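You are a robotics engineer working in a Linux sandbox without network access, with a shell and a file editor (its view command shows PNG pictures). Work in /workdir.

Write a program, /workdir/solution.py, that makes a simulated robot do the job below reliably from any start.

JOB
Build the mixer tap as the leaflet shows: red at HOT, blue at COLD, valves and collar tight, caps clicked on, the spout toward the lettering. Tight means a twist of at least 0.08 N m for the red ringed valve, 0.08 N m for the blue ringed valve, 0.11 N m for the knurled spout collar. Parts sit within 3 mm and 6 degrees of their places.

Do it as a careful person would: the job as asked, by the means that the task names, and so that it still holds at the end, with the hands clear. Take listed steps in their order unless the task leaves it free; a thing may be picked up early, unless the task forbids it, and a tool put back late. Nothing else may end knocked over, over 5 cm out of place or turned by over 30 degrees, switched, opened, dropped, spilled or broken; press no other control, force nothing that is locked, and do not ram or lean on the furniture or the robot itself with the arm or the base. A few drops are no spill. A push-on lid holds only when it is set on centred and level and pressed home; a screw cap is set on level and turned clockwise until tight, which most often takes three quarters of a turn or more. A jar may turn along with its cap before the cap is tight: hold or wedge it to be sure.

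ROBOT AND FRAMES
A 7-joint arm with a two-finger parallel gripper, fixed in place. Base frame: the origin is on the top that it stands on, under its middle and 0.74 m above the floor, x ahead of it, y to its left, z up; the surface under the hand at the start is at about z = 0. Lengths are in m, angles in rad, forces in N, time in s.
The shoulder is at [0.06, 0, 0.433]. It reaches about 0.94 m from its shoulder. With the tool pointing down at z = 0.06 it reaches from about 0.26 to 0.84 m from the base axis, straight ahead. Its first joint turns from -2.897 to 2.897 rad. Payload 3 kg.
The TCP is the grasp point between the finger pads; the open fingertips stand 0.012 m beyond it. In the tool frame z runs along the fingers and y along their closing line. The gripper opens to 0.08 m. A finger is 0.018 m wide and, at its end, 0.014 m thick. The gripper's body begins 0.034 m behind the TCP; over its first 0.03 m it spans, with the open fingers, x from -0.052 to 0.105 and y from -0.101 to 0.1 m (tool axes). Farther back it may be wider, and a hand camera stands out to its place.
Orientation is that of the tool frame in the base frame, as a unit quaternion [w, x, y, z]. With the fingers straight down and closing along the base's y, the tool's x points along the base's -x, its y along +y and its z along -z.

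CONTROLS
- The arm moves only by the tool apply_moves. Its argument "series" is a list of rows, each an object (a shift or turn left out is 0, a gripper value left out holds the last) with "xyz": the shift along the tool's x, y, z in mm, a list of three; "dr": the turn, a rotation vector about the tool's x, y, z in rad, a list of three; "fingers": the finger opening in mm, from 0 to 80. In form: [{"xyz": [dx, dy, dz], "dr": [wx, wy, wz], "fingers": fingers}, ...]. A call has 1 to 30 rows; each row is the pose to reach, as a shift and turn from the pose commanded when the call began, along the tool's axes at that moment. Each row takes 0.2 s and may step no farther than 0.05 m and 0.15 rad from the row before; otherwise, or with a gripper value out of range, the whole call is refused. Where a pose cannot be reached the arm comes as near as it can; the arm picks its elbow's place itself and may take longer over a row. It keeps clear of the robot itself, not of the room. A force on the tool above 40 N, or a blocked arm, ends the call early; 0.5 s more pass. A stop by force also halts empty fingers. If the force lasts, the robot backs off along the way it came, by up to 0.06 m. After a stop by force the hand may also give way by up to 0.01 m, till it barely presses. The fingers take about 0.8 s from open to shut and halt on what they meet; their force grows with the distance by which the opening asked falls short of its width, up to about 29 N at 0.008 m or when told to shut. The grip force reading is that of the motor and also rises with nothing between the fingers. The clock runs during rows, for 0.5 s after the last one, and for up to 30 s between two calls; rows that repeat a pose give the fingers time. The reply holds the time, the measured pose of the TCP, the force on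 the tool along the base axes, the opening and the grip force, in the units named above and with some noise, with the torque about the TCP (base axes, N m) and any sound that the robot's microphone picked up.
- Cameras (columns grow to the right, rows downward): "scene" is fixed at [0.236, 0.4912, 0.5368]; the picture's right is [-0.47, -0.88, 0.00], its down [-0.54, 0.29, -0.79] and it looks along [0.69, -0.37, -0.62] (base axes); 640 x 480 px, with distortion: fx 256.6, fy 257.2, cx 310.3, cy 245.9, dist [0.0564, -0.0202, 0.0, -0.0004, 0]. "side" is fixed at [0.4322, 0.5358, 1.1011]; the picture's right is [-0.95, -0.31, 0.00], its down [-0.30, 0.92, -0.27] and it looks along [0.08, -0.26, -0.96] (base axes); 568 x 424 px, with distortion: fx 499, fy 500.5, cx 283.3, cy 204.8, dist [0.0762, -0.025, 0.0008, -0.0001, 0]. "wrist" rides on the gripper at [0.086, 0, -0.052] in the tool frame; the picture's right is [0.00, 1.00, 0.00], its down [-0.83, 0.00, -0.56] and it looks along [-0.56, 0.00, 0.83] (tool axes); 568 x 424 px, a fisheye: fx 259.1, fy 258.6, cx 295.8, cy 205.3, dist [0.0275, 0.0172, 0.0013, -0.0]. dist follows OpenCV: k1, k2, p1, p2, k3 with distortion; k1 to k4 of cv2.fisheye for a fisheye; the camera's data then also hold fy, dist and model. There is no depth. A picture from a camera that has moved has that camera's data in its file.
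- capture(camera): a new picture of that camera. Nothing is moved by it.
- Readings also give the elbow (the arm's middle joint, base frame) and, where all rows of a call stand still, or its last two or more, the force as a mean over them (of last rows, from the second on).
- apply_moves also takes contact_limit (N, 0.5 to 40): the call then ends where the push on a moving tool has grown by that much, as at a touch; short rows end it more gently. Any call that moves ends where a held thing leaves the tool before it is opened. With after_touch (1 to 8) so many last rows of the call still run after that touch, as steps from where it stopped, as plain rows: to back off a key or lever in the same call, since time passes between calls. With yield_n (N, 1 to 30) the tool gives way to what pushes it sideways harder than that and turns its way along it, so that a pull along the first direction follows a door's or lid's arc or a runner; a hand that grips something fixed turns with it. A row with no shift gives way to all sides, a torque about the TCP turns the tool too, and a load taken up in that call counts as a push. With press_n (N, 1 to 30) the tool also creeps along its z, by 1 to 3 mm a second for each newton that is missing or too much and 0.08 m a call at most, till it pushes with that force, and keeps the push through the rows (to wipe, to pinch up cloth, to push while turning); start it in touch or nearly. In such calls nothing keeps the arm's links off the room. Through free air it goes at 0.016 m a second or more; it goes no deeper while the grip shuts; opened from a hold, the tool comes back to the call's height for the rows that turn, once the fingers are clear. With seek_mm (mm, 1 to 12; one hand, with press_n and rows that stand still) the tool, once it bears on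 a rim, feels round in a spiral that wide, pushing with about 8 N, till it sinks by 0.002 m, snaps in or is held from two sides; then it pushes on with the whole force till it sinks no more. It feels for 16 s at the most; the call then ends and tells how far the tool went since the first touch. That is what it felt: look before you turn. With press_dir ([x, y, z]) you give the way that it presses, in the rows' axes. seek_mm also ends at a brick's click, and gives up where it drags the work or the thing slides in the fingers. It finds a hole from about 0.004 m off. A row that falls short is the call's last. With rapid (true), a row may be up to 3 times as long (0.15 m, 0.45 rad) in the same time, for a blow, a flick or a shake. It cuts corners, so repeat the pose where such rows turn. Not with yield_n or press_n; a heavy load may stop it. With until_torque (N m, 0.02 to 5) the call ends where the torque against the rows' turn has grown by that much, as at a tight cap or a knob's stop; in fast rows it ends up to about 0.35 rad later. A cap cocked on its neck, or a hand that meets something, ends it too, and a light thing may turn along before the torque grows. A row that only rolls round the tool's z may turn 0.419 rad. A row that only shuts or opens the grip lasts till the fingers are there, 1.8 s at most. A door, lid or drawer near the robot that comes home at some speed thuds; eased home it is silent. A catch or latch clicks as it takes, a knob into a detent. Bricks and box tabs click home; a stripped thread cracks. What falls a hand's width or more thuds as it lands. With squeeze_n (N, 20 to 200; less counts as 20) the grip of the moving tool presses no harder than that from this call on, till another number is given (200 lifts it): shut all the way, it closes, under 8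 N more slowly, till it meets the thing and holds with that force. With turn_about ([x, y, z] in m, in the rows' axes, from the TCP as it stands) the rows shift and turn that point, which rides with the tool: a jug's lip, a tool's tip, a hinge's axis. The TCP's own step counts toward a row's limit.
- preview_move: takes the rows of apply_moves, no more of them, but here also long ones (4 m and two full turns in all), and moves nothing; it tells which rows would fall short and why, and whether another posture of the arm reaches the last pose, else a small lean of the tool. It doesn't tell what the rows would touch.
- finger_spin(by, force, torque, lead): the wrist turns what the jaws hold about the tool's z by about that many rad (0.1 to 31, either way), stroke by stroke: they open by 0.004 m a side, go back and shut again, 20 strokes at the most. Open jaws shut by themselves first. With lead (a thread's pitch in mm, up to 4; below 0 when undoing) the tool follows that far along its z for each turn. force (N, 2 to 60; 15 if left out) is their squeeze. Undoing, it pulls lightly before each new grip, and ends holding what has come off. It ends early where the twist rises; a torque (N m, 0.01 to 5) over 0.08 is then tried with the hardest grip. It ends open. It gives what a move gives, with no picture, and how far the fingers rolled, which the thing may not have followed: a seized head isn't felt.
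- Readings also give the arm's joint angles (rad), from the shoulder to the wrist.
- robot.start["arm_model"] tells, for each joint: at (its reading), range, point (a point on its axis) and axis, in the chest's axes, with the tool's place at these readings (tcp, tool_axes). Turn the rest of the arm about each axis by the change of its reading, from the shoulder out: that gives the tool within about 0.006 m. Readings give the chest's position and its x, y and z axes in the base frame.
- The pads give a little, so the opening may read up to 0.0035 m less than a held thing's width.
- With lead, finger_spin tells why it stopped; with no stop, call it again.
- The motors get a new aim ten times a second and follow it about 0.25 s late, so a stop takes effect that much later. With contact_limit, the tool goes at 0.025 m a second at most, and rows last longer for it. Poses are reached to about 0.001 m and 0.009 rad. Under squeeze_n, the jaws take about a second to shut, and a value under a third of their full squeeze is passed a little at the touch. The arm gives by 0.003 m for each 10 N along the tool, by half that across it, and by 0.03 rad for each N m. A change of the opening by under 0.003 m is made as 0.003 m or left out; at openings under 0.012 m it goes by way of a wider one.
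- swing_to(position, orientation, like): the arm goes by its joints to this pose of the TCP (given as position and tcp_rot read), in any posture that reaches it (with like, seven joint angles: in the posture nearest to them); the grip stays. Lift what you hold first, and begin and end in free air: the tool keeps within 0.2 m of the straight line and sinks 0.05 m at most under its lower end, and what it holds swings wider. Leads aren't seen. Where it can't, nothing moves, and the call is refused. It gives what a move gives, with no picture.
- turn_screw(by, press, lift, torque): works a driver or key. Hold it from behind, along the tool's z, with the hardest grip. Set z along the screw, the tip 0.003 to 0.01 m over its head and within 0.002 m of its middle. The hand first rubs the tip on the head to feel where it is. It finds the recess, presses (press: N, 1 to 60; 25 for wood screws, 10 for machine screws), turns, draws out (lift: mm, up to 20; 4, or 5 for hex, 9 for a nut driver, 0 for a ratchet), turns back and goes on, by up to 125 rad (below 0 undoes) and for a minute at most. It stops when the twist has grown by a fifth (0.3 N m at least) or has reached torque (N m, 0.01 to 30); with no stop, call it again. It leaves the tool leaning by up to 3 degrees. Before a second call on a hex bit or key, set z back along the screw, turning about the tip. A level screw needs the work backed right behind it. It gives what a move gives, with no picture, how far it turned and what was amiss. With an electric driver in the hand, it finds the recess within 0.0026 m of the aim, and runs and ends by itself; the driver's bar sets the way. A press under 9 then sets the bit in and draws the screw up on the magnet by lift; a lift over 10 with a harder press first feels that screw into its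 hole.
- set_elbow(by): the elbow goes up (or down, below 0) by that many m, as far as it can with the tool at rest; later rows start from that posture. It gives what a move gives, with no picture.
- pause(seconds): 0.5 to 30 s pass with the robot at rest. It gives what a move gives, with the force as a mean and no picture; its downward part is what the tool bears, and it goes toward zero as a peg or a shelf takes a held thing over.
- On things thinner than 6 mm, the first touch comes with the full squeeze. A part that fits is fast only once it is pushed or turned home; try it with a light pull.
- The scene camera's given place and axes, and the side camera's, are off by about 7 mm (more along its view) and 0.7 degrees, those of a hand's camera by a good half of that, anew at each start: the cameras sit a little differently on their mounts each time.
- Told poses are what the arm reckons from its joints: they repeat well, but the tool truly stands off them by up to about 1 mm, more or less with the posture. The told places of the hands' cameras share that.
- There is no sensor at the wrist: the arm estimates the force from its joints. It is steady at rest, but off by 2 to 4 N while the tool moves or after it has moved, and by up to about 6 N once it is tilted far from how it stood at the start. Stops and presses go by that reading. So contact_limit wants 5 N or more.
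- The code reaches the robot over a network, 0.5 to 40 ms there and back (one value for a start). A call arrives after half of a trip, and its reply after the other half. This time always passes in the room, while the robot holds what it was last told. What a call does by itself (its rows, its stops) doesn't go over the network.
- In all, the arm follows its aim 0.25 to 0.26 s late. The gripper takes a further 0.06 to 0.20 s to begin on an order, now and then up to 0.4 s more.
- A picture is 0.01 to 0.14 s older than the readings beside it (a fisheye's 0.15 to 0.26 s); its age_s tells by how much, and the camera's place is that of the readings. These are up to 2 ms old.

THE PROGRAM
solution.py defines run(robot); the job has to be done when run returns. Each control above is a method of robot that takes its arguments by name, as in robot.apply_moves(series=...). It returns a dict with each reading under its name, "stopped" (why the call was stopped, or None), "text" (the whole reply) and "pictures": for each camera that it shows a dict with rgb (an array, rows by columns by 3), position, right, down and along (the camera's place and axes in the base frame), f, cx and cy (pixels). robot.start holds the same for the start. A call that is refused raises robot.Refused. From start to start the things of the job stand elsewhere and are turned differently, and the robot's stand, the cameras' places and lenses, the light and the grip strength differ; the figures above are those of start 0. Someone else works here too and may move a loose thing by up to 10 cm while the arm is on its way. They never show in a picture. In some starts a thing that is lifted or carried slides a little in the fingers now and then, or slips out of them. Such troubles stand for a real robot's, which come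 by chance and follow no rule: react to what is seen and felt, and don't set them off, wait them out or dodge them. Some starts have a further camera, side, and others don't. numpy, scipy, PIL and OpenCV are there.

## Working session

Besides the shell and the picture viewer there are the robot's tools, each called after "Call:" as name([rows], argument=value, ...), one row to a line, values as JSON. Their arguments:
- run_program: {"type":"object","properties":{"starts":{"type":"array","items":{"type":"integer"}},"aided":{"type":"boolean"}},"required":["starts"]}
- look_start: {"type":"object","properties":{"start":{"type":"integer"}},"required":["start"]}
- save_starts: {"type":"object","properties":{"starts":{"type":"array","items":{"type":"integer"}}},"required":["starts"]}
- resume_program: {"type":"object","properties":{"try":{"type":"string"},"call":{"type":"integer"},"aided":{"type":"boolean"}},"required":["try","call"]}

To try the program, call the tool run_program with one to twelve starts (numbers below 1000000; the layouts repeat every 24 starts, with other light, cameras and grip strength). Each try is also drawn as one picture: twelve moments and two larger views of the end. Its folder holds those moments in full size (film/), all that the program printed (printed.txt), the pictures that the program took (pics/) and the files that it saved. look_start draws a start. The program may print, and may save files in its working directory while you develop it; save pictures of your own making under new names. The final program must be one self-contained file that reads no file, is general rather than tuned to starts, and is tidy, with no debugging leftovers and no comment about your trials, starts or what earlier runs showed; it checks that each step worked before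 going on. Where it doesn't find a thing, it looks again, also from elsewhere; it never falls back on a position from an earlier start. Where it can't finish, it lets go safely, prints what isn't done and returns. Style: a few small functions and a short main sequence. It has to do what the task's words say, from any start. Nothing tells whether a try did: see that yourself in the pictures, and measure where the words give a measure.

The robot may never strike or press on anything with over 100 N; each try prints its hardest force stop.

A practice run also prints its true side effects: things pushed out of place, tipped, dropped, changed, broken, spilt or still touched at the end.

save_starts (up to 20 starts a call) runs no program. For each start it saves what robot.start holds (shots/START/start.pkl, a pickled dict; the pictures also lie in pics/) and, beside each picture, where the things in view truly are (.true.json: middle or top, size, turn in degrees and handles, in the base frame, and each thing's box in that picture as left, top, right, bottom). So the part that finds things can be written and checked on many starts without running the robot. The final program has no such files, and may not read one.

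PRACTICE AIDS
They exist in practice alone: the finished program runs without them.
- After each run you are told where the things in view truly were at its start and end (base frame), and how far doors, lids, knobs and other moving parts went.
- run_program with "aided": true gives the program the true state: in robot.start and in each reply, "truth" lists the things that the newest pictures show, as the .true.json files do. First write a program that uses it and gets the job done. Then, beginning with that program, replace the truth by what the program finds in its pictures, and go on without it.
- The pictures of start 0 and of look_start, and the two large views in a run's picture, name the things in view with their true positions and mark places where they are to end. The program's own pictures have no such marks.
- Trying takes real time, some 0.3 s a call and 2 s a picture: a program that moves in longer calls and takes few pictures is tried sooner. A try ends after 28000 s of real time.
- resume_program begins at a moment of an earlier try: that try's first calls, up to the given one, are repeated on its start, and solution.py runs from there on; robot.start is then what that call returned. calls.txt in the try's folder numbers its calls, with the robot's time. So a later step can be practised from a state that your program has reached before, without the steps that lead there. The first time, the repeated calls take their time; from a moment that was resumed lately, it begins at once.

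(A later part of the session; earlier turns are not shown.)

```bash
cd /workdir; cat src/e_pic.py src/e_see.py
```

```text
# ---------------------------------------------------------------- reading pictures

def ramp(value, low, high):
    return np.clip((value - low) / (high - low), 0, 1)


def blur(image, sigma):
    return cv2.GaussianBlur(image, (0, 0), sigma)


def sample(image, pixels):
    pixels = pixels.astype(np.float32)
    return cv2.remap(image, pixels[..., 0], pixels[..., 1], cv2.INTER_LINEAR)


def hues(rgb):
    """The logarithms of red and of blue over green."""
    image = blur(rgb.astype(np.float32), 0.8) + 4
    return np.log(image[..., [0, 2]] / image[..., 1:2])


class Picture:
    """A picture of the hand's camera, with maps of its paints and of the directions of its edges."""

    def __init__(self, data, mount, green, width):
        self.lens = data
        self.told = pointing(1000 * np.array(data["position"]), data["along"], data["right"])
        self.pose = self.told @ mount
        jaw = box(-12, 12, width / 2 - 0.5, width / 2 + 17, -10, 14) + box(-13, 13, width / 2, width / 2 + 30, -34, -10)
        self.hand = moved(self.told @ inv(CAMERA), jaw + moved(spin(np.pi), jaw) + box(-40, 28, -110, 110, -60, -30))
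        self.tone = blur(data["rgb"].astype(np.float32), 0.7)
        red, blue = np.moveaxis(hues(data["rgb"]) - green, -1, 0)
        off_plain = np.minimum(np.hypot(red - 0.26, blue - 0.1), np.hypot(red - 0.16, blue - 0.23))
        self.paint = np.stack([ramp(np.hypot(red, blue), 0.19, 0.09), ramp(off_plain, 0.2, 0.1),
                               ramp(red + 0.5 * np.minimum(blue, 0), 0.55, 0.85), ramp(blue - red, 0.15, 0.4),
                               ramp(-blue, 0.3, 0.5) * ramp(red, 0.1, 0.3) * ramp(red, 1.0, 0.8)], axis=-1)
        dy, dx = np.gradient(np.log(self.tone + 15), axis=(0, 1))
        energy = (dx ** 2 + dy ** 2).sum(-1, keepdims=True) + 0.05 ** 2
        self.grain = np.stack([(dx ** 2 - dy ** 2).sum(-1), 2 * (dx * dy).sum(-1)], axis=-1) / energy

    @property
    def eye(self):
        return self.pose[:3, 3]

    def project(self, points, camera=None):
        camera = self.pose if camera is None else camera
        local = (points - camera[:3, 3]) @ camera[:3, :3]
        off_axis = norm(local[..., :2], axis=-1, keepdims=True) + 1e-9
        angle = np.arctan2(off_axis, local[..., 2:])
        bent = angle * np.polyval([*self.lens["dist"][3::-1], 1], angle ** 2)
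        return local[..., :2] * bent / off_axis * [self.lens["f"], self.lens["fy"]] + [self.lens["cx"], self.lens["cy"]]

    def hit(self, pixels, height):
        """Where the rays of some pixels meet a level plane."""
        flat = (np.array(pixels, float) - [self.lens["cx"], self.lens["cy"]]) / [self.lens["f"], self.lens["fy"]]
        bent = angle = norm(flat, axis=-1, keepdims=True) + 1e-9
        for _ in range(6):
            angle = bent / np.polyval([*self.lens["dist"][3::-1], 1], angle ** 2)
        rays = np.concatenate([flat / bent * np.sin(angle), np.cos(angle)], axis=-1) @ self.pose[:3, :3].T
        return self.eye + rays * (height - self.eye[2]) / np.minimum(rays[..., 2:], -0.02)

    def shows(self, points, solid=()):
        """Which points lie in the picture, with neither the hand nor a solid in front."""
        pixels = self.project(points)
        size = np.array(self.tone.shape[1::-1])
        inside = ((pixels > 4) & (pixels < size - 5)).all(-1) & (norm(pixels - size / 2, axis=-1) < 0.47 * size[0])
        if inside.any():
            inside[inside] = ~hidden(self.hand + list(solid), points[inside], self.eye)
        return inside

    def normals(self, marks):
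        pixels = self.project(marks)
        along = pixels[:, 1] - pixels[:, 0]
        return pixels[:, 0], along[:, ::-1] * [1, -1] / (norm(along, axis=1, keepdims=True) + 1e-12)

    def edge_match(self, marks, shifts, spread=1.0):
        """For each shift of some marks, how many of them lie on edges that run their way."""
        x, y = self.normals(marks)[1].T
        grain = sample(blur(self.grain, spread), self.project(marks[:, 0] + shifts[:, None]))
        return (grain * np.column_stack([x * x - y * y, 2 * x * y])).sum((1, 2))

    def edges_near(self, marks, reach):
        """The nearest clear edge across each mark: where it is, its normal, and whether there is one."""
        pixels, normals = self.normals(marks)
        steps = np.arange(-reach - 1, reach + 1.01, 0.25)
        tones = sample(self.tone, pixels[:, None] + steps[:, None] * normals[:, None])
        slopes, steps = norm(tones[:, 4:] - tones[:, :-4], axis=2), steps[2:-2]
        peak = np.clip(np.argmax(slopes * np.exp(-0.5 * (steps / reach) ** 2), axis=1), 2, len(steps) - 3)
        before, top, after = (slopes[np.arange(len(peak)), peak + k] for k in (-2, 0, 2))
        offset = steps[peak] + 0.5 * np.clip(0.5 * (before - after) / (before - 2 * top + after - 1e-6), -1, 1)
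        return pixels + offset[:, None] * normals, normals, (top > 5) & (top > 0.97 * np.maximum(before, after))

    def blobs(self, mask, smallest, largest):
        """The middles of a mask's patches that have about a part's size (mm^2)."""
        _, _, stats, middles = cv2.connectedComponentsWithStats(mask.astype(np.uint8))
        spots = self.hit(middles[1:], 10)
        areas = stats[1:, cv2.CC_STAT_AREA] * (norm(spots - self.eye, axis=1) / self.lens["f"]) ** 2
        return middles[1:][(areas > smallest) & (areas < largest) & (stats[1:, cv2.CC_STAT_AREA] > 5)]

    def bare(self, solid):
        """The mask of the pixels that see the table's plane past the hand and a solid."""
        height, width = self.tone.shape[:2]
        spots = self.hit(np.mgrid[1:width:3, 1:height:3].T, 0)
        free = self.shows(spots.reshape(-1, 3), solid).reshape(spots.shape[:2])
        return cv2.resize(cv2.erode(free.astype(np.uint8), None), (width, height), interpolation=cv2.INTER_NEAREST) > 0


def visible_lines(picture, kind, place, solid):
    marks = kind.lines(apply(inv(place), picture.eye[None])[0])
    return marks[picture.shows(apply(place, marks[:, 0]), solid + moved(place, kind.solid))]


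def match(pictures, kind, place, solid, shifts=np.zeros((1, 3)), spread=1.0, painted=True):
    """How well a part, shifted from a pose in each of several ways, fits the pictures' edges and paints (0 to 1)."""
    edges, marked = np.zeros(len(shifts)), 12.0
    paints, dabbed = np.zeros((5, len(shifts))), np.zeros(5)
    for picture in pictures:
        marks = apply(place, visible_lines(picture, kind, place, solid))
        dabs = apply(place, kind.dabs)
        sight = (picture.eye - dabs) / norm(picture.eye - dabs, axis=1, keepdims=True)
        normals = kind.normals @ place[:3, :3].T
        facing = (normals * sight).sum(1)
        mirrors_table = kind.chrome & (2 * facing * normals[:, 2] - sight[:, 2] < 0.3)
        seen = (facing > 0.35) & ~mirrors_table & picture.shows(dabs, solid + moved(place, kind.solid))
        weight = (150 / max(norm(picture.eye - place[:3, 3]), 150)) ** 2
        if len(marks):
            edges += weight * picture.edge_match(marks, shifts, spread)
            marked += weight * len(marks)
            for paint in set(kind.paints[seen]):
                points = dabs[seen & (kind.paints == paint)] + shifts[:, None]
                paints[paint] += weight * sample(picture.paint[..., paint], picture.project(points)).sum(1)
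                dabbed[paint] += weight * points.shape[1]
    shares = [(paints[paint] + 0.5 * kind.chrome) / (dabbed[paint] + 1) for paint in set(kind.paints)]
    if not painted or kind is SPOUT:
        shares = [0.8]
    return np.sqrt(np.maximum(edges / marked, 0) * np.prod(shares, axis=0) ** (1 / len(shares)))


def hunt(pictures, kind, places, solid, shifts, spread=1.5):
    """The best match among some poses and shifts of a part."""
    best = Thing(kind, places[0])
    for place in places:
        scores = match(pictures, kind, place, solid, shifts, spread)
        if scores.max() > best.score:
            best = Thing(kind, pose(shifts[scores.argmax()]) @ place, score=scores.max())
    return best


def adjust(misses, spreads, values, scale):
    """Least squares that shrug off misses beyond a scale (pixels); each value is expected within its spread of 0."""
    for _ in range(3):
        miss = misses(values * spreads)
        slopes = np.array([misses((values + 1e-3 * unit) * spreads) - miss for unit in np.eye(len(values))]) / 1e-3
        weighted = slopes / (1 + (miss / scale) ** 2)
        values = values - np.linalg.solve(weighted @ slopes.T + np.eye(len(values)), weighted @ miss + values)
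    return values


def edge_misses(picture, marks, place, reach):
    """A function of a thing's and the camera's pose: how far its marks lie from the edges found near them."""
    if not len(marks):
        return lambda *_: np.empty(0)
    found, normals, clear = picture.edges_near(apply(place, marks), reach)
    return lambda new, camera=None: ((picture.project(apply(new, marks[:, 0]), camera) - found) * normals).sum(1)[clear]


def refine(pictures, lines, place, pivot, spreads, reaches=(3, 2, 1.5)):
    """Shift and turn a pose about a pivot's axes till the marks that lines(picture, pose) gives lie on edges."""
    def placed(change):
        return pivot @ pose(change[:3], change[3:]) @ inv(pivot) @ place

    values, spreads = np.zeros(6), np.array(spreads, float)
    for reach in reaches:
        now = placed(values * spreads)
        views = [edge_misses(picture, lines(picture, now), now, reach) for picture in pictures]
        values = adjust(lambda change: np.concatenate([view(placed(change)) for view in views]), spreads, values, reach / 3)
    return placed(values * spreads)


# ---------------------------------------------------------------- finding things

SURE, LIKELY = 0.42, 0.25         # scores of a match


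def level_shifts(reach, step):
    shifts = grid(*[np.arange(-reach, reach + 0.01, step)] * 2, [0])
    return shifts[norm(shifts, axis=1) <= reach + 0.01]


def table_hue(rgb):
    """The hue of the green table in a picture, or None if too little of it shows."""
    hue = hues(rgb)
    red, blue = hue[..., 0], hue[..., 1]
    green = (red < -0.1) & (blue < -0.02) & (red + blue < -0.22) & (abs(red - blue) < 0.25)
    return np.median(hue[green], axis=0) if green.mean() > 0.05 else None


def tap_lines(picture, tap, solid=()):
    return FIXTURE_LINES[picture.shows(apply(tap, FIXTURE_LINES[:, 0]), moved(tap, FIXTURE) + list(solid))]


def shift_tap(picture, tap, reach):
    """The tap's pose near a guess as one picture has it, and how well it fits there."""
    marks = tap_lines(picture, tap)
    if len(marks) < 80:
        return tap, 0.0
    shifts = np.vstack([level_shifts(reach, 2) + height * UP for height in np.arange(-12, 13, 4)])
    tap = pose(shifts[picture.edge_match(apply(tap, marks), shifts, 2).argmax()]) @ tap
    tap = refine([picture], tap_lines, tap, tap, [6, 6, 6, 0.01, 0.01, 0.04], (5, 3, 2))
    marks = tap_lines(picture, tap)
    return tap, picture.edge_match(apply(tap, marks), np.zeros((1, 3)))[0] / max(len(marks), 80)


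def spot_tap(picture):
    """The tap's pose from the red and the blue dot on its plate, or None."""
    best = None, 0.4
    dots = [picture.hit(picture.blobs(picture.paint[..., paint] > 0.5, 60, 900), PLATE_TOP) for paint in (RED, BLUE)]
    for red, blue in itertools.product(*dots):
        if abs(norm(blue - red) - norm(DOTS[1] - DOTS[0])) < 15:
            guess = pose((red + blue) / 2, np.arctan2(*(blue - red)[1::-1]) * UP) @ pose(-DOTS.mean(0))
            best = max(best, shift_tap(picture, guess, 6), key=lambda option: option[1])
    return None if best[0] is None else pose(best[0][:3, 3] * [1, 1, 0], np.arctan2(*best[0][1::-1, 0]) * UP)


def calibrate(pictures, tap):
    """The tap's pose and the camera's true seat on the hand, from pictures taken from several sides."""
    def solved(change):
        return tap @ pose((*change[:2], 0), change[2] * UP), pose(change[3:6], change[6:])

    values, spreads = np.zeros(9), np.array([20, 20, 0.05, 6, 6, 8, 0.01, 0.01, 0.01])
    fits = [(picture, *shift_tap(picture, tap, 22)) for picture in pictures]
    views = [(picture, edge_misses(picture, tap_lines(picture, own), own, 1.5)) for picture, own, score in fits if score > 0.4]
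    if len(views) < 3:
        raise Trouble("the tap does not show clearly")
    for scale in (20, 5, 1.5, 0.5):
        values = adjust(lambda change: np.concatenate([view(solved(change)[0], picture.told @ solved(change)[1])
                                                       for picture, view in views]), spreads, values, scale)
    return solved(values * spreads)


def spot_leaflet(pictures, tap):
    """The leaflet's pose: pale along its foot, with the green table before and beside it."""
    xs, depths = np.linspace(-200, 200, 21), np.linspace(5, 50, 5)
    pale = apply(LEAFLET_LEAN, np.vstack([grid(xs, [0], [6]), grid([-204, 204], [0], depths)]))
    green = np.vstack([grid(xs, [-6], [0]), grid([-218, 218], depths - 5, [0])])
    shifts = grid(np.arange(-420, 221, 6), np.arange(165, 310, 5), [0]) @ tap[:3, :3].T
    tables = [picture.paint[..., GREEN] * picture.bare(moved(tap, FIXTURE)) for picture in pictures]
    best = 0, None
    for yaw in np.arange(-0.4, 0.41, 0.04):
        place = tap @ spin(yaw)
        shares = []
        for points in (pale, green):
            points = apply(place, points) + shifts[:, None]
            shares.append(np.max([sample(table, p.project(points)) for table, p in zip(tables, pictures)], axis=0))
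        scores = (1 - shares[0]).mean(1) * shares[1].mean(1)
        best = max(best, (scores.max(), pose(shifts[scores.argmax()]) @ place), key=lambda option: option[0])
    if best[0] < 0.4:
        return None
    edges = apply(LEAFLET_LEAN, np.vstack([stroke((-210, 0, 0), (210, 0, 0), 6)]
                                          + [stroke((x, 0, 0), (x, 0, 120), 6) for x in (-210, 210)]))
    return refine(pictures, lambda picture, at: edges[picture.shows(apply(at, edges[:, 0]), moved(tap, FIXTURE))],
                  best[1], best[1], [8, 8, 0, 0, 0, 0.03], (6, 4, 2))


def rests(kind, upset):
    """The poses in which a part may rest on a level top, each with a point on its axis that it may be noticed by."""
    if kind in VALVES:
        lying = [pointing((0, 0, max(10.5, 8 * np.cos(up))), (np.cos(up), 0, np.sin(up)), UP) for up in (0, 0.6)]
        return [(pose(), 36)] + [(turn @ rest, height) for rest, height in zip(lying + lying[:1], (36, 36, 3)) for turn in spins(24)]
    return [(turn @ kind.resting(tilt), kind.height / 2 if tilt else kind.height - 4)
            for tilt in kind.tilts if kind in upset or not tilt for turn in spins(24)[:24 if tilt == 90 else 6 if kind is HANDLE else 1]]


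def identify(pictures, picture, spot, level, kinds, upset, solid, reach=8):
    """The parts that may explain what one of some pictures shows at a spot, if they rest at some level."""
    options, pixel = [], picture.project(spot)
    for kind in kinds:
        for rest, height in rests(kind, upset):
            point = apply(rest, height * UP[None])[0]
            place = pose(picture.hit(pixel, point[2] + level) - point) @ rest
            if picture.shows(apply(place, height * UP[None]), solid)[0] and distance(solid, apply(place, kind.points)).min() > 1 - reach:
                options.append(hunt([picture], kind, [place], solid, level_shifts(reach, 2)))
    options = sorted(options, key=lambda thing: -thing.score)[:6 if set(kinds) & upset else 3]
    return [polish(pictures, thing, solid) for thing in options if thing.score > 0.15]


def recognise(pictures, thing, upset, solid):
    """What some close pictures show in the place of a thing: the thing itself, or one that it was mistaken for."""
    options = [polish(pictures, thing, solid)]
    if thing.kind not in VALVES:
        kinds = next(kinds for kinds in PAINTED.values() if thing.kind in kinds)
        others = identify(pictures, pictures[-1], options[0].middle, thing.points[:, 2].min(),
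                          [kind for kind in kinds if kind not in VALVES], upset, solid)
        options += [other for other in others if other.score > SURE and other.merit > options[0].merit + 0.015]
    return max(options, key=lambda option: option.merit)


def polish(pictures, thing, solid):
    """The thing's pose fitted to the edges in some pictures, with its score there."""
    kind = thing.kind
    pictures = [picture for picture in pictures if picture.shows(thing.middle[None])[0]]
    if not pictures:
        return Thing(kind, thing.pose)
    if kind is SPOUT and thing.upright:
        pivot = place = hunt(pictures, kind, thing.pose @ spin(np.arange(-0.3, 0.31, 0.02)), solid, level_shifts(2, 1)).pose
        spreads = [1, 1, 1, 0.015, 0.03, 0.03]
    else:
        place = hunt(pictures, kind, [thing.pose], solid, level_shifts(4, 1.5)).pose
        leaning = kind in VALVES and thing.lies and abs(place[2, 2]) > 0.1
        pivot = pointing(Thing(kind, place).middle, UP, place[:3, 2 if thing.lies else 0])
        spreads = [3, 3, 3 * leaning, 0, 0.2 * leaning, 0.15 * (thing.lies or kind.symmetry < 24)]
    place = refine(pictures, lambda picture, at: visible_lines(picture, kind, at, solid), place, pivot, spreads)
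    return Thing(kind, place, score=match(pictures, kind, place, solid)[0],
                 marks=max(len(visible_lines(picture, kind, place, solid)) for picture in pictures))


def sort_out(pictures, world):
    """The parts that some pictures show besides the known ones, the surest first."""
    solid = world.solid()
    options = [Thing(kind, world.tap @ pose(hole)) for kind in VALVES for hole in RACK_HOLES]
    for thing in options:
        thing.score = match(pictures, thing.kind, thing.pose, solid)[0]
    for paint, kinds in PAINTED.items():
        patches, tried = [], []
        for picture in pictures:
            if paint == PLAIN:
                pixels = picture.blobs(blur((1 - picture.paint[..., GREEN]) * picture.bare(solid), 1.5) > 0.5, 200, 3000)
            else:
                pixels = picture.blobs(picture.paint[..., paint] > 0.5, 20, 900)
            patches += [(picture, spot) for spot in picture.hit(pixels, 12)]
        for picture, spot in sorted(patches, key=lambda patch: norm((patch[1] - patch[0].eye) * [2, 2, 1])):
            sure = sum((thing.solid for thing in options if thing.score > SURE), [])
            if sum(norm(spot - old) < 10 for old in tried) < 2 and not hidden(sure, spot[None] - 8 * UP, picture.eye)[0]:
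                if norm(spot - picture.eye) < 1.7 * picture.eye[2]:
                    found = identify(pictures, picture, spot, 0, kinds, world.upset, solid)
                    options += found
                    tried += [spot] * bool(found)
    things = []
    for thing in sorted(options, key=lambda thing: -thing.merit):
        if thing.score > LIKELY and not any(overlap(thing, other) for other in things + world.things):
            things.append(thing)
    return things


def search_tops(pictures, world, kind):
    """A list with the part of a kind that lies on the tap's plate, body or rack, if there is one."""
    solid, options = world.solid(), []
    tops = [grid(np.arange(-140, 141, 35), (-47, 47), [PLATE_TOP]), grid((-140, 140), [0], [PLATE_TOP]),
            grid((-45, 45), [0], [50]), grid(np.arange(-50, 171, 36), [135], [RACK_TOP])]
    for top in apply(world.tap, np.vstack(tops)):
        views = [picture for picture in pictures if picture.shows(top[None] + 10 * UP, solid)[0]]
        if views:
            picture = min(views, key=lambda view: norm(view.eye - top))
            options += identify(pictures, picture, top + 10 * UP, top[2], [kind], world.upset, solid, reach=24)
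    options = [thing for thing in options if thing.score > SURE and distance(solid, thing.points).min() > -3]
    return sorted(options, key=lambda thing: -thing.merit)[:1]


def overlap(one, other):
    axis = np.outer(np.linspace(0.1, 0.9, 7) * one.kind.height, UP)
    return distance(other.solid, apply(one.pose, axis)).min() < 1


def fallen_spouts(pictures, world):
    """The likeliest readings of the spout lying flat, where it is not green along its middle but green beside it."""
    xs, ys = np.arange(-800, 800, 4), np.arange(-700, 600, 4)
    spots = apply(world.tap, grid(xs, ys, [15]))
    weights = [picture.shows(spots, world.solid()) * (200 / norm(spots - picture.eye, axis=1)) ** 4 for picture in pictures]
    greens = [sample(picture.paint[..., GREEN], picture.project(spots.reshape(len(xs), -1, 3))).ravel() for picture in pictures]
    table = (np.multiply(weights, greens).sum(0) + 1e-4) / (np.sum(weights, axis=0) + 3e-4)
    table = table.reshape(len(xs), -1).astype(np.float32)
    marks = np.vstack([stroke(a, b, 20) for a, b in zip(SPOUT_PATH, SPOUT_PATH[1:])])
    across = np.cross(marks[:, 1] - marks[:, 0], (0, 1, 0))
    across *= 24 / norm(across, axis=1, keepdims=True)
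    options = []
    for turn, side in itertools.product(spins(60), (-1, 1)):
        rest = turn @ pose(14 * UP, (0, np.radians(91), 0)) @ spin(side * np.pi / 2)
        left, middle, right = (np.mean([np.roll(table, -cell, (0, 1)) for cell in np.round(points[:, :2] / 4).astype(int)], axis=0)
                               for points in (apply(rest, marks[:, 0] + offset * across) for offset in (-1, 0, 1)))
        scores = left * right * (1 - middle) ** 2
        place = pose(spots[scores.argmax()] - 15 * UP - world.tap[:3, 3]) @ world.tap @ rest
        if scores.max() > 0.1 and distance(world.solid(), apply(place, marks[:, 0])).min() > 0:
            options.append(Thing(SPOUT, place, score=scores.max()))
    return sorted(options, key=lambda spout: -spout.score)[:3]


def spot_spout(pictures, world):
    """A list with the spout, if some pictures show it standing in the rack or the tap or lying on the table."""
    solid = world.solid()
    options = [hunt(pictures, SPOUT, world.tap @ pose(hole) @ spins(48) @ SPOUT_SAG, solid, level_shifts(3, 3), 3)
               for hole in (SPOUT_HOLE, SPOUT_SEAT)] + fallen_spouts(pictures, world)
    options = [polish(pictures, spout, solid) for spout in options]
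    print("DBG spouts", [round(spout.score, 2) for spout in options])
    return sorted((spout for spout in options if spout.score > SURE), key=lambda spout: -spout.score)[:1]


def spot_flange(picture, tool, grasp):
    """The grasp by which the spout hangs, from the outline of its flange before a plain ground, and how clear that is."""
    rim, place = apply(spins(48), np.array([[1.0, 0, 0]]))[:, 0], tool @ inv(grasp)
    rim = rim[picture.shows(apply(place, 14 * rim + 31 * UP), moved(place, SPOUT.solid))]
    if not len(rim):
        return grasp, 0.0
    turns = grid(np.arange(-0.04, 0.041, 0.002), np.arange(-0.15, 0.151, 0.002), [0])
    places = tool @ pose(turn=turns) @ inv(grasp)
    bands = np.log([sample(picture.tone + 15, picture.project(apply(places, radius * rim + 31 * UP))) for radius in (12.5, 14.5, 16.5, 18.5)])
    inside, _, outside, beyond = np.minimum(norm(bands - bands[1], axis=-1), 0.3).mean(-1)
    scores = inside - outside - beyond / 2 - 0.1 * norm(turns, axis=1)

    def flange(view, at):
        marks = visible_lines(view, SPOUT, at, [])
        return marks[marks[:, 0, 2] < 43]

    return inv(refine([picture], flange, places[scores.argmax()], tool, [0, 0, 0, 0.01, 0.01, 0], (1.5, 1.5))) @ tool, scores.max() / 0.3


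def spot_held(picture, kind, tool, grasp, solid):
    """The grasp by which a part now sits in the fingers, near the one last known, and how well that matches."""
    shifts = grid(np.arange(-9, 9.1, 0.75), (-1, 0, 1), np.arange(-9, 12.1, 0.75))
    best, painted = (-1, None), kind in VALVES + CAPS
    for tilt in np.arange(-4, 5) * (0.02 if kind is SPOUT else 0.08):
        place = tool @ pose(turn=(0, tilt, 0)) @ inv(grasp)
        scores = match([picture], kind, place, solid, shifts @ tool[:3, :3].T, painted=painted)
        scores -= 0.03 * np.log1p(norm(shifts, axis=1)) + 0.15 * np.sqrt(abs(tilt))
        best = max(best, (scores.max(), pose(tool[:3, :3] @ shifts[scores.argmax()]) @ place), key=lambda option: option[0])
    place = refine([picture], lambda view, at: visible_lines(view, kind, at, solid), best[1], tool, [1, 1, 1, 0.01, 0.015, 0.01])
    return inv(place) @ tool, match([picture], kind, place, solid, painted=painted)[0]
```

```bash
cd /workdir; cat src/e_eyes.py; cat src/x_rec.py
```

```text
class Eyes:
    """Keeps what is known of the room up to date, through the hand's camera."""

    AROUND = [(-270, 120), (-270, -130), (0, -190), (270, -130), (270, 120), (0, 190)]

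    def __init__(self, arm, world):
        self.arm, self.world = arm, world
        self.mount, self.green = np.eye(4), table_hue(arm.robot.start["pictures"]["wrist"]["rgb"])

    def look(self):
        self.arm.wait()
        data = self.arm.robot.capture(camera="wrist")["pictures"]["wrist"]
        if self.green is None:
            self.green = table_hue(data["rgb"])
        return Picture(data, self.mount, 0 if self.green is None else self.green, self.arm.width)

    def look_at(self, point, range_, **wishes):
        """A list with a picture of a point, or an empty one if the camera can't be brought there."""
        try:
            view_from(self.arm, self.world, point, range_, **wishes)
        except Trouble:
            return []
        return [self.look()]

    def on_tap(self, x, y, z=0.0):
        return apply(self.world.tap, np.array([[x, y, z]]))[0]

    def find_tap(self):
        """Find the tap, and with it the camera's true seat on the hand; the pictures taken of it."""
        arm, world = self.arm, self.world
        above = pose(arm.tool[:3, 3] * [0.9, 0.9, 0] + 380 * UP)
        for heading in np.pi * np.array([1, 0.5, 0, 1.5, 1.25, 0.75, 0.25]):
            world.tap = spot_tap(self.look())
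            if world.tap is not None:
                break
            arm.travel(world.solid(), above @ spin(heading) @ leaning(-20), fingers=80)
        else:
            raise Trouble("the tap is nowhere to be seen")
        world.things = [Thing(SPOUT, world.tap @ pose(SPOUT_HOLE))]
        world.leaflet = world.tap @ pose((-110, 190, 0))
        inward, pictures = np.arctan2(*world.tap[1::-1, 3]) + np.pi, []
        for x, heading in ((0, -1.6), (-50, -0.2), (50, 1.5), (0, 3.0)):
            pictures += self.look_at(self.on_tap(x, 20, 40), 190, heading=inward + heading)
        world.tap, self.mount = calibrate(pictures, world.tap)
        world.things = [Thing(SPOUT, world.tap @ pose(SPOUT_HOLE))]
        for picture in pictures:
            picture.pose = picture.told @ self.mount
        return pictures

    def find_all(self):
        pictures = self.find_tap() + self.tour()
        leaflet = spot_leaflet(pictures, self.world.tap)
        if leaflet is not None:
            self.world.leaflet = leaflet
        self.update(pictures)

    def tour(self, spread=1.0, heading=None):
        """Pictures of the table all round the tap."""
        return sum((self.look_at(self.on_tap(x * spread, min(y * spread, 190)), 270, heading=heading) for x, y in self.AROUND), [])

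    def update(self, pictures):
        """Correct the loose things that some pictures show, forget those that are gone and add new ones."""
        world = self.world
        for thing in [thing for thing in world.things if not thing.fitted and thing.kind is not SPOUT]:
            solid, tops = world.solid(thing), thing.points[thing.points[:, 2] > thing.middle[2]]
            views = [picture for picture in pictures if picture.shows(tops, solid).mean() > 0.6
                     and norm(picture.eye - thing.middle) < min(1.4 * picture.eye[2], 400)]
            if views:
                close = min(norm(picture.eye - thing.middle) for picture in views) < 230
                seen = recognise(views, thing, world.upset, solid) if close else polish(views, thing, solid)
                print("DBG now", thing.kind.name, thing.rank, "is", seen.kind.name, seen.rank, round(seen.score, 2)) if (seen.kind, seen.rank) != (thing.kind, thing.rank) else 0
                thing.kind, thing.pose, thing.score = seen.kind, seen.pose, seen.score
                if seen.score < LIKELY:
                    print("DBG gone", thing.kind.name, np.round(thing.middle), round(seen.score, 2))
                    world.things.remove(thing)
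        for thing in sort_out(pictures, world):
            if thing.score > SURE or sum(other.kind is thing.kind for other in world.things) < (2 if thing.kind in PAIRS else 1):
                print("DBG new", thing.kind.name, np.round(thing.middle), round(thing.score, 2))
                world.things.append(thing)

    def search(self, kind, attempt):
        """Look all over for a part of a kind, farther out and from other sides with each attempt."""
        world = self.world
        world.upset.add(kind)
        heading = 2.0 * attempt if attempt else None
        self.update(self.look_at(self.arm.tool[:3, 3] * [1, 1, 0], 270) + self.tour(1 + 0.2 * attempt, heading))
        if not world.loose(kind):
            world.things += search_tops(sum((self.look_at(self.on_tap(x, y, 40), 200, heading=heading)
                                             for x, y in grid((-100, 100), (-45, 90))), []), world, kind)

    def refit(self, thing):
        """Correct a thing's pose from where the hand stands; whether it is there, for all that can be seen."""
        picture, solid = self.look(), self.world.solid(thing)
        seen = polish([picture], thing, solid)
        print("DBG refit", thing.kind.name, round(seen.score, 2), np.round(seen.middle - thing.middle, 1))
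        if seen.score > LIKELY:
            thing.pose, thing.score = seen.pose, seen.score
        return seen.score > LIKELY or picture.shows(thing.points, solid).mean() < 0.5

    def find_spout(self):
        """The spout, just seen from close by: where it was, or else where it has fallen."""
        world = self.world
        for attempt in range(4):
            if not world.loose(SPOUT):
                heading = 2.0 * attempt if attempt else None
                pictures = sum((self.look_at(self.on_tap(x, y, 170), 250, heading=heading) for x, y in ((190, 40), (-20, 60))), [])
                world.things += spot_spout(pictures, world) or spot_spout(self.tour(1 + 0.2 * attempt, heading), world)
            for spout in world.loose(SPOUT):
                pictures, middle = [], apply(spout.pose, np.array([[50, 0, 120]]))[0]
                for _ in range(3):
                    pictures += self.look_at(middle, 220, subject=spout, avoid=[view.eye for view in pictures])
                    seen = polish(pictures, spout, world.solid(spout))
                    print("DBG spout", round(seen.score, 2), np.round(seen.middle), np.round(seen.middle - spout.middle, 1))
                    if seen.score > SURE and (seen.upright or len(pictures) > 1):
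                        spout.pose = seen.pose
                        return spout
            world.forget(SPOUT)
        raise Trouble("the spout is nowhere to be seen")

    def spout_in_hand(self, hover):
        """Correct the spout's grasp somewhere near a hover where the bare table is behind its flange."""
        arm, solid = self.arm, self.world.solid()
        shifts = level_shifts(200, 40)
        tools = pose(shifts) @ hover
        eyes, flanges = (tools @ CAMERA)[:, :3, 3], (tools @ inv(arm.grasp) @ lift(30))[:, :3, 3]
        sights = flanges + np.linspace(0, 1, 8)[:, None, None] * (flanges - eyes) * flanges[:, 2:] / (eyes - flanges)[:, 2:]
        costs = arm.costs(solid, tools, arm.width) + tightness(gap(solid, apply(tools @ inv(arm.grasp), SPOUT.points)), 20)
        costs += norm(shifts, axis=1) / 100 + (45 - distance(solid, sights, 45).min(0)) / 3
        for _ in range(3):
            index = costs.argmin()
            arm.travel(solid, tools[index])
            if self.in_hand(self.look()):
                break
            costs += 10 * (norm(shifts - shifts[index], axis=1) < 60)

    def in_hand(self, picture):
        """Correct the grasp for how the held part sits in the fingers; whether the picture told that."""
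        arm, kind = self.arm, self.arm.held.kind
        if kind is SPOUT and abs(arm.grasp[1, 1]) > 0.7:
            grasp, score = spot_flange(picture, arm.tool, arm.grasp)
        else:
            grasp, score = spot_held(picture, kind, arm.tool, arm.grasp, self.world.solid())
        print("DBG hand", round(score, 2), np.round((inv(grasp) - inv(arm.grasp))[:3, 3], 1), np.round(np.degrees(turn_of(inv(grasp) @ arm.grasp)), 1))
        clear = score > (LIKELY if shifted(kind, inv(grasp), inv(arm.grasp)) < 3 else SURE)
        if clear:
            arm.grasp = grasp
        return clear

    def aim(self, picture):
        """The tap's pose as a picture has it, which makes up for the arm's own errors in that posture."""
        world, arm = self.world, self.arm
        held = moved(arm.load, arm.held.kind.solid) if arm.held else []
        parts = [(thing.kind, inv(world.tap) @ thing.pose) for thing in world.things if thing.fitted]

        def lines(view, tap):
            solid = moved(tap @ inv(world.tap), world.solid()) + held
            marks = np.vstack([FIXTURE_LINES] + [apply(place, kind.lines(apply(inv(tap @ place), view.eye[None])[0]))
                                                 for kind, place in parts])
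            return marks[view.shows(apply(tap, marks[:, 0]), solid)]

        pivot = pose(arm.tool[:3, 3] * [1, 1, 0] + 70 * UP)
        tap = refine([picture], lines, world.tap, pivot, [1.5, 1.5, 1, 0.002, 0.002, 0.003], (4, 2, 1.5))
        print("DBG aim", np.round((tap @ inv(world.tap) @ pivot - pivot)[:3, 3], 1))
        return pose((tap @ inv(world.tap) @ pivot - pivot)[:3, 3]) @ world.tap

    def height_of(self, thing):
        """How far a part stands above the pose that it should have on the tap (infinite if it isn't there)."""
        pictures, solid, heights, scores = [self.look()], self.world.solid(thing), np.arange(-3, 16, 0.5), []
        for picture in pictures:
            place = self.aim(picture) @ inv(self.world.tap) @ thing.pose
            scores.append(match([picture], thing.kind, place, solid, np.outer(heights, UP), painted=thing.kind in VALVES + CAPS))
            score = np.mean(scores, axis=0)
            height = heights[score.argmax()] if score.max() > LIKELY else np.inf
            print("DBG height", heights[score.argmax()], round(score.max(), 2))
            if height > 1.7 and len(pictures) < 3:
                pictures += self.look_at(thing.middle, 120, subject=thing, avoid=[seen.eye for seen in pictures], slant=0.6)
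        return height


_run = run
def run(robot):
    import pickle, time, traceback, sys, io
    log=[]; calls=[]; t0=time.process_time(); n=[0]
    class Rec:
        def __init__(s): s.start=robot.start; s.Refused=robot.Refused; s.last=robot.start
        def __getattr__(s,name):
            f=getattr(robot,name)
            def g(**k):
                o=f(**k); n[0]+=1
                if name=='capture':
                    fr=sys._getframe(1); tag=[]; E=fr.f_locals.get('self')
                    while fr and len(tag)<5: tag.append(fr.f_code.co_name); fr=fr.f_back
                    st=None
                    if hasattr(E,'world'):
                        a,w=E.arm,E.world; st=dict(tool=a.tool,width=a.width,held=a.held and a.held.kind.name,grasp=a.grasp,tap=w.tap,leaflet=w.leaflet,mount=E.mount,green=E.green,things=[(t.kind.name,t.pose,t.fitted,t.score) for t in w.things],joints=a.joints)
                    log.append(dict(last={a:s.last[a] for a in('position','tcp_rot','width','clock')},truth=o.get('truth'),cam=k['camera'],tag=tag,state=st,call=n[0]))
                    sys.stdout.write(f'[{len(log)-1}]')
                elif 'position' in o:
                    s.last=o; calls.append((n[0],name,{a:b for a,b in k.items() if a!='series'},len(k.get('series',[])),np.round(1000*np.array(o['position']),1),o['contact_force'],o['width'],o['stopped'],o.get('heard'),o['joint angles'],sys._getframe(1).f_code.co_name+'<'+sys._getframe(2).f_code.co_name+'<'+sys._getframe(3).f_code.co_name+'<'+sys._getframe(4).f_code.co_name))
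                    if o.get('heard') and o['heard']!='snap' or (o['stopped'] and name=='apply_moves' and 'as much as was asked' not in o['stopped']): print('DBG event',name,'call',n[0],o['clock'],o.get('heard'),(o['stopped'] or '')[:90],np.round(1000*np.array(o['position'])))
                return o
            return g
    out=sys.stdout; sys.stdout=buf=io.StringIO()
    try: _run(Rec())
    except Exception: traceback.print_exc(file=buf)
    try:
        o=robot.capture(camera='scene'); print('DBG end',[(t['name'].split()[-1],t['tilt'],t['yaw'],round(1000*t['foot_top_z'][0])) for t in o.get('truth') or []])
    except Exception: pass
    pickle.dump({a:b for a,b in robot.start.items() if a not in('pictures','truth')},open('start.pkl','wb')) if 'arm_model' in robot.start else None
    sys.stdout=out; open('log.txt','w').write(buf.getvalue()); pickle.dump(log,open('log.pkl','wb')); pickle.dump(calls,open('calls.pkl','wb'))
    L=[l.split(']')[-1] if l.startswith('[') else l for l in buf.getvalue().splitlines() if 'DBG' not in l]
    print('\n'.join(L[-4:])[-400:], '| cpu',round(time.process_time()-t0))
```

```bash
cd /workdir; cat src/f_job.py
```

```text
# ---------------------------------------------------------------- the job

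@dataclass(eq=False)
class Step:
    """A part and where it goes; the heights are those of its foot."""
    kind: Kind
    x: float
    clear: float                  # it passes over all that is there
    entry: float                  # it meets its seat
    rest: float                   # it has slid on as far as it goes by itself
    home: float                   # it is screwed or pressed home
    torque: float = 0.0           # N m
    y: float = 0.0
    turn: float = 0.0

    def __str__(self):
        return self.kind.name + {HOT: " at HOT", COLD: " at COLD"}.get(self.x, "")


STAGES = [[Step(RED_VALVE, HOT, 74, 74, 60, 54, 0.16), Step(BLUE_VALVE, COLD, 74, 74, 60, 54, 0.16)],
          [Step(SHROUD, x, 123, 102, 74, 74) for x in (HOT, COLD)],
          [Step(HANDLE, x, 123, 123, 98, 98) for x in (HOT, COLD)],
          [Step(RED_CAP, HOT, 123, 123, 118, 116), Step(BLUE_CAP, COLD, 123, 123, 118, 116)],
          [Step(BUSH, 0, 79, 79, 51, 50)],
          [Step(COLLAR, 0, 90, 90, 74, 68, 0.22)],
          [Step(SPOUT, 0, 95, 95, 65, 65, turn=-np.pi / 2)]]
SPOUT_TO_RACK = Step(SPOUT, SPOUT_HOLE[0], RACK_TOP, RACK_TOP, SPOUT_HOLE[2], SPOUT_HOLE[2], y=SPOUT_HOLE[1])


class Fitter:
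    """Picks the parts up and fits them."""

    def __init__(self, robot):
        self.arm, self.world = Arm(robot), World()
        self.eyes = Eyes(self.arm, self.world)
        self.seated = {}

    def seat(self, step, height):
        return self.world.tap @ pose((step.x, step.y, height), step.turn * UP)

    def placing(self, step, grasp, *without):
        """The best reach that sets a part on its seat with a given grasp. The spout may go in askew, to be swivelled."""
        for turn in sorted(np.arange(-3, 3.1, 0.5), key=abs) if step.kind is SPOUT else (0,):
            part = Thing(step.kind, self.seat(step, step.rest) @ spin(turn))
            reach = best_reach(self.arm, self.world.solid(*without), part, [grasp], step.clear + 22 - step.rest, True)
            if reach.grasp:
                return replace(reach, cost=reach.cost + 6 * abs(turn))
        return Reach()

    def picking(self, step, thing, *without):
        """The best reach for a part with a grasp that it can be fitted with."""
        return best_reach(self.arm, self.world.solid(thing, *without), thing, thing.kind.grasps, straight=thing.kind is SPOUT,
                          then=lambda grasp: self.placing(step, Grasp(grasp.tool, grasp.width), thing, *without).cost)

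    def holding(self, thing, *without):
        """The best reach for a part that is only to be moved, or to be turned toward its handiest rest."""
        solid = self.world.solid(thing, *without)
        if thing.upright or not thing.rank:
            return best_reach(self.arm, solid, thing, thing.kind.grasps if thing.upright else thing.kind.holds)
        return best_reach(self.arm, solid, thing, thing.kind.holds,
                          then=lambda grasp: landing(thing.kind, grasp)[0] / 2.5 - 8 * (thing.rank - 1))

    def effort(self, step, thing, *without):
        """What the first grip on a part will cost."""
        return (self.picking(step, thing, *without) if thing.upright else self.holding(thing, *without)).cost

    def approach(self, thing, reach):
        """Go to a reach's hover and look; the shift by which the thing lies off its planned place."""
        planned = replace(thing)
        self.arm.travel(self.world.solid(), reach.hover, fingers=reach.opening)
        self.arm.fingers(reach.opening)
        if not self.eyes.refit(thing) or shifted(thing.kind, planned.pose, thing.pose) > (14 if thing.kind is SPOUT else 4):
            raise Trouble(f"the {thing.kind.name} is not where it was")
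        return pose(thing.middle - planned.middle) if thing.kind.symmetry > 1 else thing.pose @ inv(planned.pose)

    def grip(self, thing, reach):
        """Shut the fingers on a thing; the hover that they came from."""
        arm = self.arm
        shift = self.approach(thing, reach)
        tool, hover = shift @ reach.tool, shift @ reach.hover
        arm.settle(hover, within=0.7)
        touched = arm.line(tool, contact_limit=9)["stopped"] and not arm.is_at(tool, 2.5)
        if not touched:
            arm.settle(tool, within=0.7)
            arm.fingers(0)
        print("DBG grip", thing.kind.name, round(arm.width, 1), reach.grasp.width, "cost", round(reach.cost, 1), "tilt", round(np.degrees(np.arccos(min(1, -arm.tool[2, 2])))), np.round(arm.joints, 1))
        if touched or not -6 < arm.width - reach.grasp.width < 2.5:
            arm.fingers(reach.opening)
            arm.line(hover)
            raise Trouble(f"the fingers did not get round the {thing.kind.name}")
        arm.grasp = inv(thing.pose) @ arm.tool
        if abs(arm.grasp[2, 1]) < 0.5:
            centre = apply(inv(arm.grasp), np.array([[*reach.grasp.tool[:2, 3] * (thing.kind is SPOUT), arm.grasp[2, 3]]]))[0]
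            arm.grasp = arm.grasp @ pose((0, centre[1], 0))
        arm.held, arm.held_width = thing, arm.width
        self.world.things.remove(thing)
        return hover

    def take(self, thing, reach):
        """Grip a thing and lift it."""
        hover = self.grip(thing, reach)
        self.arm.line(lift(5) @ self.arm.tool)
        self.arm.line(lift(5) @ hover)
        if thing.kind is not SPOUT:
            self.eyes.in_hand(self.eyes.look())

    def let_go(self, opening, away):
        arm, thing = self.arm, self.arm.held
        thing.pose, arm.held = arm.load, None
        self.world.things.append(thing)
        arm.fingers(opening)
        arm.line(away)
        return thing

    def set_aside(self, then=lambda thing: 0.0):
        """Lay the held thing on a free spot; what it will cost to grip it there is told by then(thing)."""
        arm, kind, solid = self.arm, self.arm.held.kind, self.world.solid()
        if kind is SPOUT:
            return self.stand_spout(SPOUT_TO_RACK)
        grasp = Grasp(arm.grasp, arm.width + 1.5)
        _, rest, release = landing(kind, grasp)
        spots = apply(self.world.tap, grid(np.arange(-280, 281, 40), np.arange(-200, 81, 40), [0]))
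        room = distance(solid, spots + 10 * UP, 110)
        order = np.argsort(abs(norm(spots - arm.points[0] * [1, 1, 0], axis=1) - 480) / 5 - room)
        options = []
        for spot, yaw in itertools.product(spots[order[:4 * (rest is not None)]], np.arange(8) * np.pi / 4):
            reach = best_reach(arm, solid, Thing(kind, pose(spot, yaw * UP) @ release), [grasp], 45, True, turns=1)
            if reach.grasp:
                laid = Thing(kind, pose(spot, yaw * UP) @ rest)
                options.append((reach.cost + min(then(laid), 50), reach, laid))
                if len(options) >= 6 and min(option[0] for option in options) < 6:
                    break
        if not options:
            raise Trouble(f"there is no room to put the {kind.name} down")
        _, reach, laid = min(options, key=lambda option: option[0])
        arm.travel(solid, reach.hover)
        self.eyes.in_hand(self.eyes.look())
        hand = apply(arm.tool, np.vstack([finger_points(arm.width), PALM_POINTS])) - 2 * UP
        arm.lower(np.vstack([apply(arm.load, kind.points), hand])[:, 2].min())
        print("DBG laid", kind.name, np.round(laid.middle), round(np.degrees(np.arccos(arm.load[2, 2]))), round(apply(arm.load, kind.points)[:, 2].min(), 1))
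        self.let_go(reach.opening, reach.hover).pose = laid.pose

    def slide(self, thing, reach, move):
        """Drag a thing along the table under the shut fingertips."""
        arm = self.arm
        shift = self.approach(thing, reach)
        tool = shift @ reach.tool
        arm.settle(lift(6) @ tool, within=0.7)
        arm.line(lift(-9) @ tool, stride=2, contact_limit=5)
        if arm.tool[2, 3] < tool[2, 3] + 4:
            arm.line(lift(-3) @ arm.tool)
            arm.line(shift @ move @ inv(shift) @ arm.tool, stride=4, contact_limit=16)
            thing.pose = move @ thing.pose
        print("DBG slid", np.round(arm.tool[:3, 3] - tool[:3, 3], 1), np.round((move @ tool - tool)[:3, 3], 1))
        arm.line(lift(40) @ arm.tool)

    def find(self, step):
        """A loose part for a step, just seen from close by."""
        world, eyes = self.world, self.eyes
        for attempt in range(4):
            for _ in range(4):
                loose = world.loose(step.kind)
                if not loose:
                    break
                thing = max(loose, key=lambda thing: (thing.score > SURE, step.x * (inv(world.tap) @ thing.pose)[0, 3]))
                slant = 0.0 if thing.kind in VALVES else 0.35
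                first = eyes.look_at(thing.middle, 150, subject=thing, slant=slant)
                eyes.update(first)
                if thing in world.things and (thing.score < SURE + 0.1 or thing.kind in world.upset):
                    eyes.update(first + eyes.look_at(thing.middle, 150, subject=thing, slant=slant, avoid=[view.eye for view in first]))
                print("DBG found", thing.kind.name, round(thing.score, 2), np.round(thing.middle), thing.rank)
                if thing in world.loose(step.kind):
                    return thing
            eyes.search(step.kind, attempt)
        raise Trouble(f"the {step.kind.name} is nowhere to be seen")

    def fetch(self, step, patience):
        """Get the step's part into the hand, with a grasp that lets it be fitted, by moves no costlier than the patience."""
        for _ in range(6):
            thing = self.find(step)
            pick = self.picking(step, thing)
            hold = Reach() if thing.upright else self.holding(thing)
            print("DBG plan", round(pick.cost, 1), round(hold.cost, 1))
            if pick.cost < min(hold.cost + 6, 9):
                return self.take(thing, pick)
            if hold.cost > 6 and self.make_room(step, thing, min(pick.cost, hold.cost, patience)):
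                continue
            if pick.cost < min(hold.cost + 6, patience):
                return self.take(thing, pick)
            if hold.cost > patience:
                break
            self.take(thing, hold)
            self.set_aside(lambda laid: (self.holding(laid) if laid.rank else self.picking(step, laid)).cost)
        raise Trouble(f"there is no room to grip the {step.kind.name}")

    def make_room(self, step, thing, cost):
        """Move a neighbour away or slide the thing out, if that makes it easier to grip than it is."""
        world = self.world
        others = [other for other in world.things if other is not thing and not other.fitted and other.kind is not SPOUT]
        for other in sorted(others, key=lambda other: norm(other.middle - thing.middle))[:2]:
            if self.effort(step, thing, other) < min(cost - 3, 6):
                self.eyes.update(self.eyes.look_at(other.middle, 150, subject=other))
                hold = self.holding(other)
                if other in world.things and hold.cost < min(cost - 3, 7):
                    self.take(other, hold)
                    self.set_aside()
                    return True
        if thing.kind in VALVES and abs(thing.pose[2, 2]) > 0.1:
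            return False
        reach, move = best_slide(self.arm, world.solid(thing), thing, lambda slid: self.effort(step, slid, thing))
        print("DBG slide plan", round(reach.cost, 1))
        if reach.cost + 1 < cost:
            self.slide(thing, reach, move)
        return reach.cost + 1 < cost

    def push(self, force, **options):
        down = self.arm.tool[:3, :3].T @ -UP
        return self.arm.do("apply_moves", series=[{}] * 8, press_n=force, press_dir=down.tolist(), **options)

    def insert(self, step):
        """Set the held part on its seat; the reach that it went in by."""
        arm, eyes, slender = self.arm, self.eyes, step.kind is SPOUT
        for attempt in range(5):
            reach, arm.heard = self.placing(step, Grasp(arm.grasp, arm.width + 1.5)), ""
            if not reach.grasp:
                raise Trouble(f"the {step.kind.name} cannot be fitted the way it is held")
            if slender:
                eyes.spout_in_hand(reach.hover)
            arm.travel(self.world.solid(), reach.hover @ inv(reach.grasp.tool) @ arm.grasp)
            picture = eyes.look()
            if not slender:
                eyes.in_hand(picture)
            if shifted(step.kind, inv(reach.grasp.tool), inv(arm.grasp)) > (15 if slender else 4):
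                continue
            seat = eyes.aim(picture) @ inv(self.world.tap) @ reach.tool @ inv(reach.grasp.tool)
            if slender and attempt > 1:
                seat = seat @ pose((3.5 * np.cos(2.1 * attempt), 3.5 * np.sin(2.1 * attempt), 0))
            for height in sorted({step.clear, step.entry}, reverse=True):
                arm.settle(lift(height + 4 - step.rest) @ seat @ arm.grasp, inv(arm.grasp)[:3, 3])
            arm.lower(arm.load[2, 3] - seat[2, 3] + (4 if slender else 1.5), stride=3)
            print("DBG foot", np.round(inv(seat)[:3] @ arm.load[:, 3], 1), "tilt", round(np.degrees(np.arccos(min(1, -arm.tool[2, 2])))), np.round(arm.joints, 1))
            if arm.load[2, 3] > seat[2, 3] + 2.5 and attempt and not slender:
                reply = self.push(9, seek_mm=3)
                print("DBG seek", np.round(inv(seat)[:3] @ arm.load[:, 3], 1), reply["stopped"])
            if not slender:
                eyes.in_hand(eyes.look())
            if -4.5 < arm.load[2, 3] - seat[2, 3] < (7 if slender else 2.5):
                return reach
            arm.line(lift(step.clear + 22 - arm.load[2, 3]) @ arm.tool)
        raise Trouble(f"the {step.kind.name} does not go on")

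    def click(self, step):
        """Press the held cap on, unless it was heard to snap as it was set on."""
        for force in (14, 22, 30):
            if "snap" not in self.arm.heard:
                self.push(force)
        print("DBG heard", self.arm.heard, round(self.arm.load[2, 3], 1))
        if "snap" not in self.arm.heard:
            raise Trouble(f"the {step.kind.name} does not click on")

    def tighten(self, step, thing):
        """Screw a part that stands on its thread down tight."""
        arm, solid = self.arm, self.world.solid(thing)
        grip, width = (27, 42) if step.kind is COLLAR else (36.5, 24)
        tools = lift(grip) @ self.seat(step, step.rest) @ spins(24) @ leaning(0)
        costs = sum(np.minimum(arm.costs(solid, lift(step.home - step.rest) @ tools @ spin(stroke), width + 14), 30)
                    for stroke in (-1.05, -0.5, 0, 0.5, 1.05))
        tool = tools[np.argmin(costs)]
        arm.travel(self.world.solid(), lift(40) @ tool, fingers=width + 14)
        tool = self.eyes.aim(self.eyes.look()) @ inv(self.world.tap) @ tool
        arm.line(tool, contact_limit=9)
        arm.settle(tool)
        for _ in range(3):
            arm.line(lift(arm.tool[2, 3] - tool[2, 3]) @ tool)
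            reply = arm.do("finger_spin", by=26, force=15, torque=step.torque, lead=2)
            print("DBG spin", round(costs.min(), 1), reply.get("fingers rolled"), reply.get("strokes"), reply["stopped"], np.round(arm.tool[2, 3] - grip, 1), np.round(arm.joints, 1))
            if "torque asked" in (reply["stopped"] or ""):
                break
        arm.line(lift(46) @ arm.tool)
        if "torque asked" not in (reply["stopped"] or ""):
            raise Trouble(f"the {step.kind.name} does not get tight")

    def stand_spout(self, step):
        """Set the held spout in its hole and draw the hand back."""
        reach = self.insert(step)
        self.let_go(reach.opening, self.arm.tool @ lift(-55)).pose = reach.tool @ inv(reach.grasp.tool) @ SPOUT_SAG

    def swivel(self, spout, seat, angle):
        """Turn the seated spout by an angle."""
        arm, solid = self.arm, self.world.solid(spout)
        arc = seat @ spin(np.linspace(0, angle, 12)) @ inv(seat)
        reach = best_reach(arm, solid, spout, SPOUT.holds, straight=True,
                           then=lambda grasp: arm.costs(solid, arc @ spout.pose @ grasp.tool, 36).max())
        if not reach.grasp:
            raise Trouble("there is no room to swivel the spout")
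        self.grip(spout, reach)
        arm.follow(arc @ arm.tool)
        self.let_go(reach.opening, lift(40) @ arm.tool)

    def fit_spout(self, step):
        """Set the spout in the tap, and swivel it till it is seen to point at the lettering."""
        seat = self.seat(step, step.home)
        for _ in range(10):
            spout = self.eyes.find_spout()
            place = inv(seat) @ spout.pose
            angle = -np.arctan2(*place[1::-1, 0])
            print("DBG swivel", round(np.degrees(angle), 1), np.round(place[:3, 3], 1), np.round(np.degrees(turn_of(place)), 1))
            if not spout.upright or norm(place[:3, 3]) > 12:
                reach = self.picking(step, spout)
                if not reach.grasp:
                    raise Trouble("the spout lies where it cannot be gripped")
                self.take(spout, reach)
                self.stand_spout(step)
            elif abs(angle) > 0.04:
                self.swivel(spout, seat, np.clip(angle, -0.8, 0.8))
            else:
                return
        raise Trouble("the spout does not point at the lettering")

    def put_on(self, step):
        """Set the held part on its seat and let go of it."""
        reach = self.insert(step)
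        if step.kind in CAPS:
            self.click(step)
        thing = self.let_go(reach.opening, lift(20 * (step.kind in VALVES)) @ reach.hover)
        thing.pose, thing.fitted = reach.tool @ inv(reach.grasp.tool), True
        return thing

    def fit(self, step, patience):
        """Do a step, or what is left of it."""
        print("DBG ==", step, self.arm.wait()["clock"])
        if step.kind is SPOUT:
            return self.fit_spout(step)
        if step not in self.seated:
            self.fetch(step, patience)
            self.seated[step] = self.put_on(step)
        thing = self.seated[step]
        if step.torque:
            self.tighten(step, thing)
        thing.pose = lift(step.home - thing.pose[2, 3]) @ thing.pose
        proud = self.eyes.height_of(thing)
        if proud > 2.2:
            thing.pose, thing.fitted = lift(min(proud, 15)) @ thing.pose, False
            del self.seated[step]
            raise Trouble(f"the {step} is not home")

    def recover(self):
        """Get the hand empty and clear."""
        if self.arm.held:
            self.set_aside()
        self.arm.fingers(min(self.arm.width + 14, 80))
        self.arm.line(lift(30) @ self.arm.tool)

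    def build(self, todo):
        """Do the steps of one stage, the one whose part is easiest to get at first."""
        todo.sort(key=lambda step: min((self.holding(thing).cost for thing in self.world.loose(step.kind)), default=np.inf))
        failures = 0
        while todo:
            try:
                if failures:
                    self.recover()
                self.fit(todo[0], patience=12 if failures < 2 else 40)
                todo.pop(0)
                failures = 0
            except Trouble as trouble:
                failures += 1
                if failures == 8:
                    raise
                print("Trying again:", trouble)
                self.world.upset.add(todo[0].kind)
                if failures % 3 == 0 and todo[0].kind is not SPOUT:
                    self.world.forget(todo[0].kind)
                todo.reverse()


def run(robot):
    fitter, stages = Fitter(robot), [list(stage) for stage in STAGES]
    try:
        fitter.eyes.find_all()
        for stage in stages:
            fitter.build(stage)
        print("The tap is built.")
    except Trouble as trouble:
        print(f"Stopped: {trouble}. Not done:", ", ".join(str(step) for stage in stages for step in stage))
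        with contextlib.suppress(Trouble):
            fitter.recover()
```

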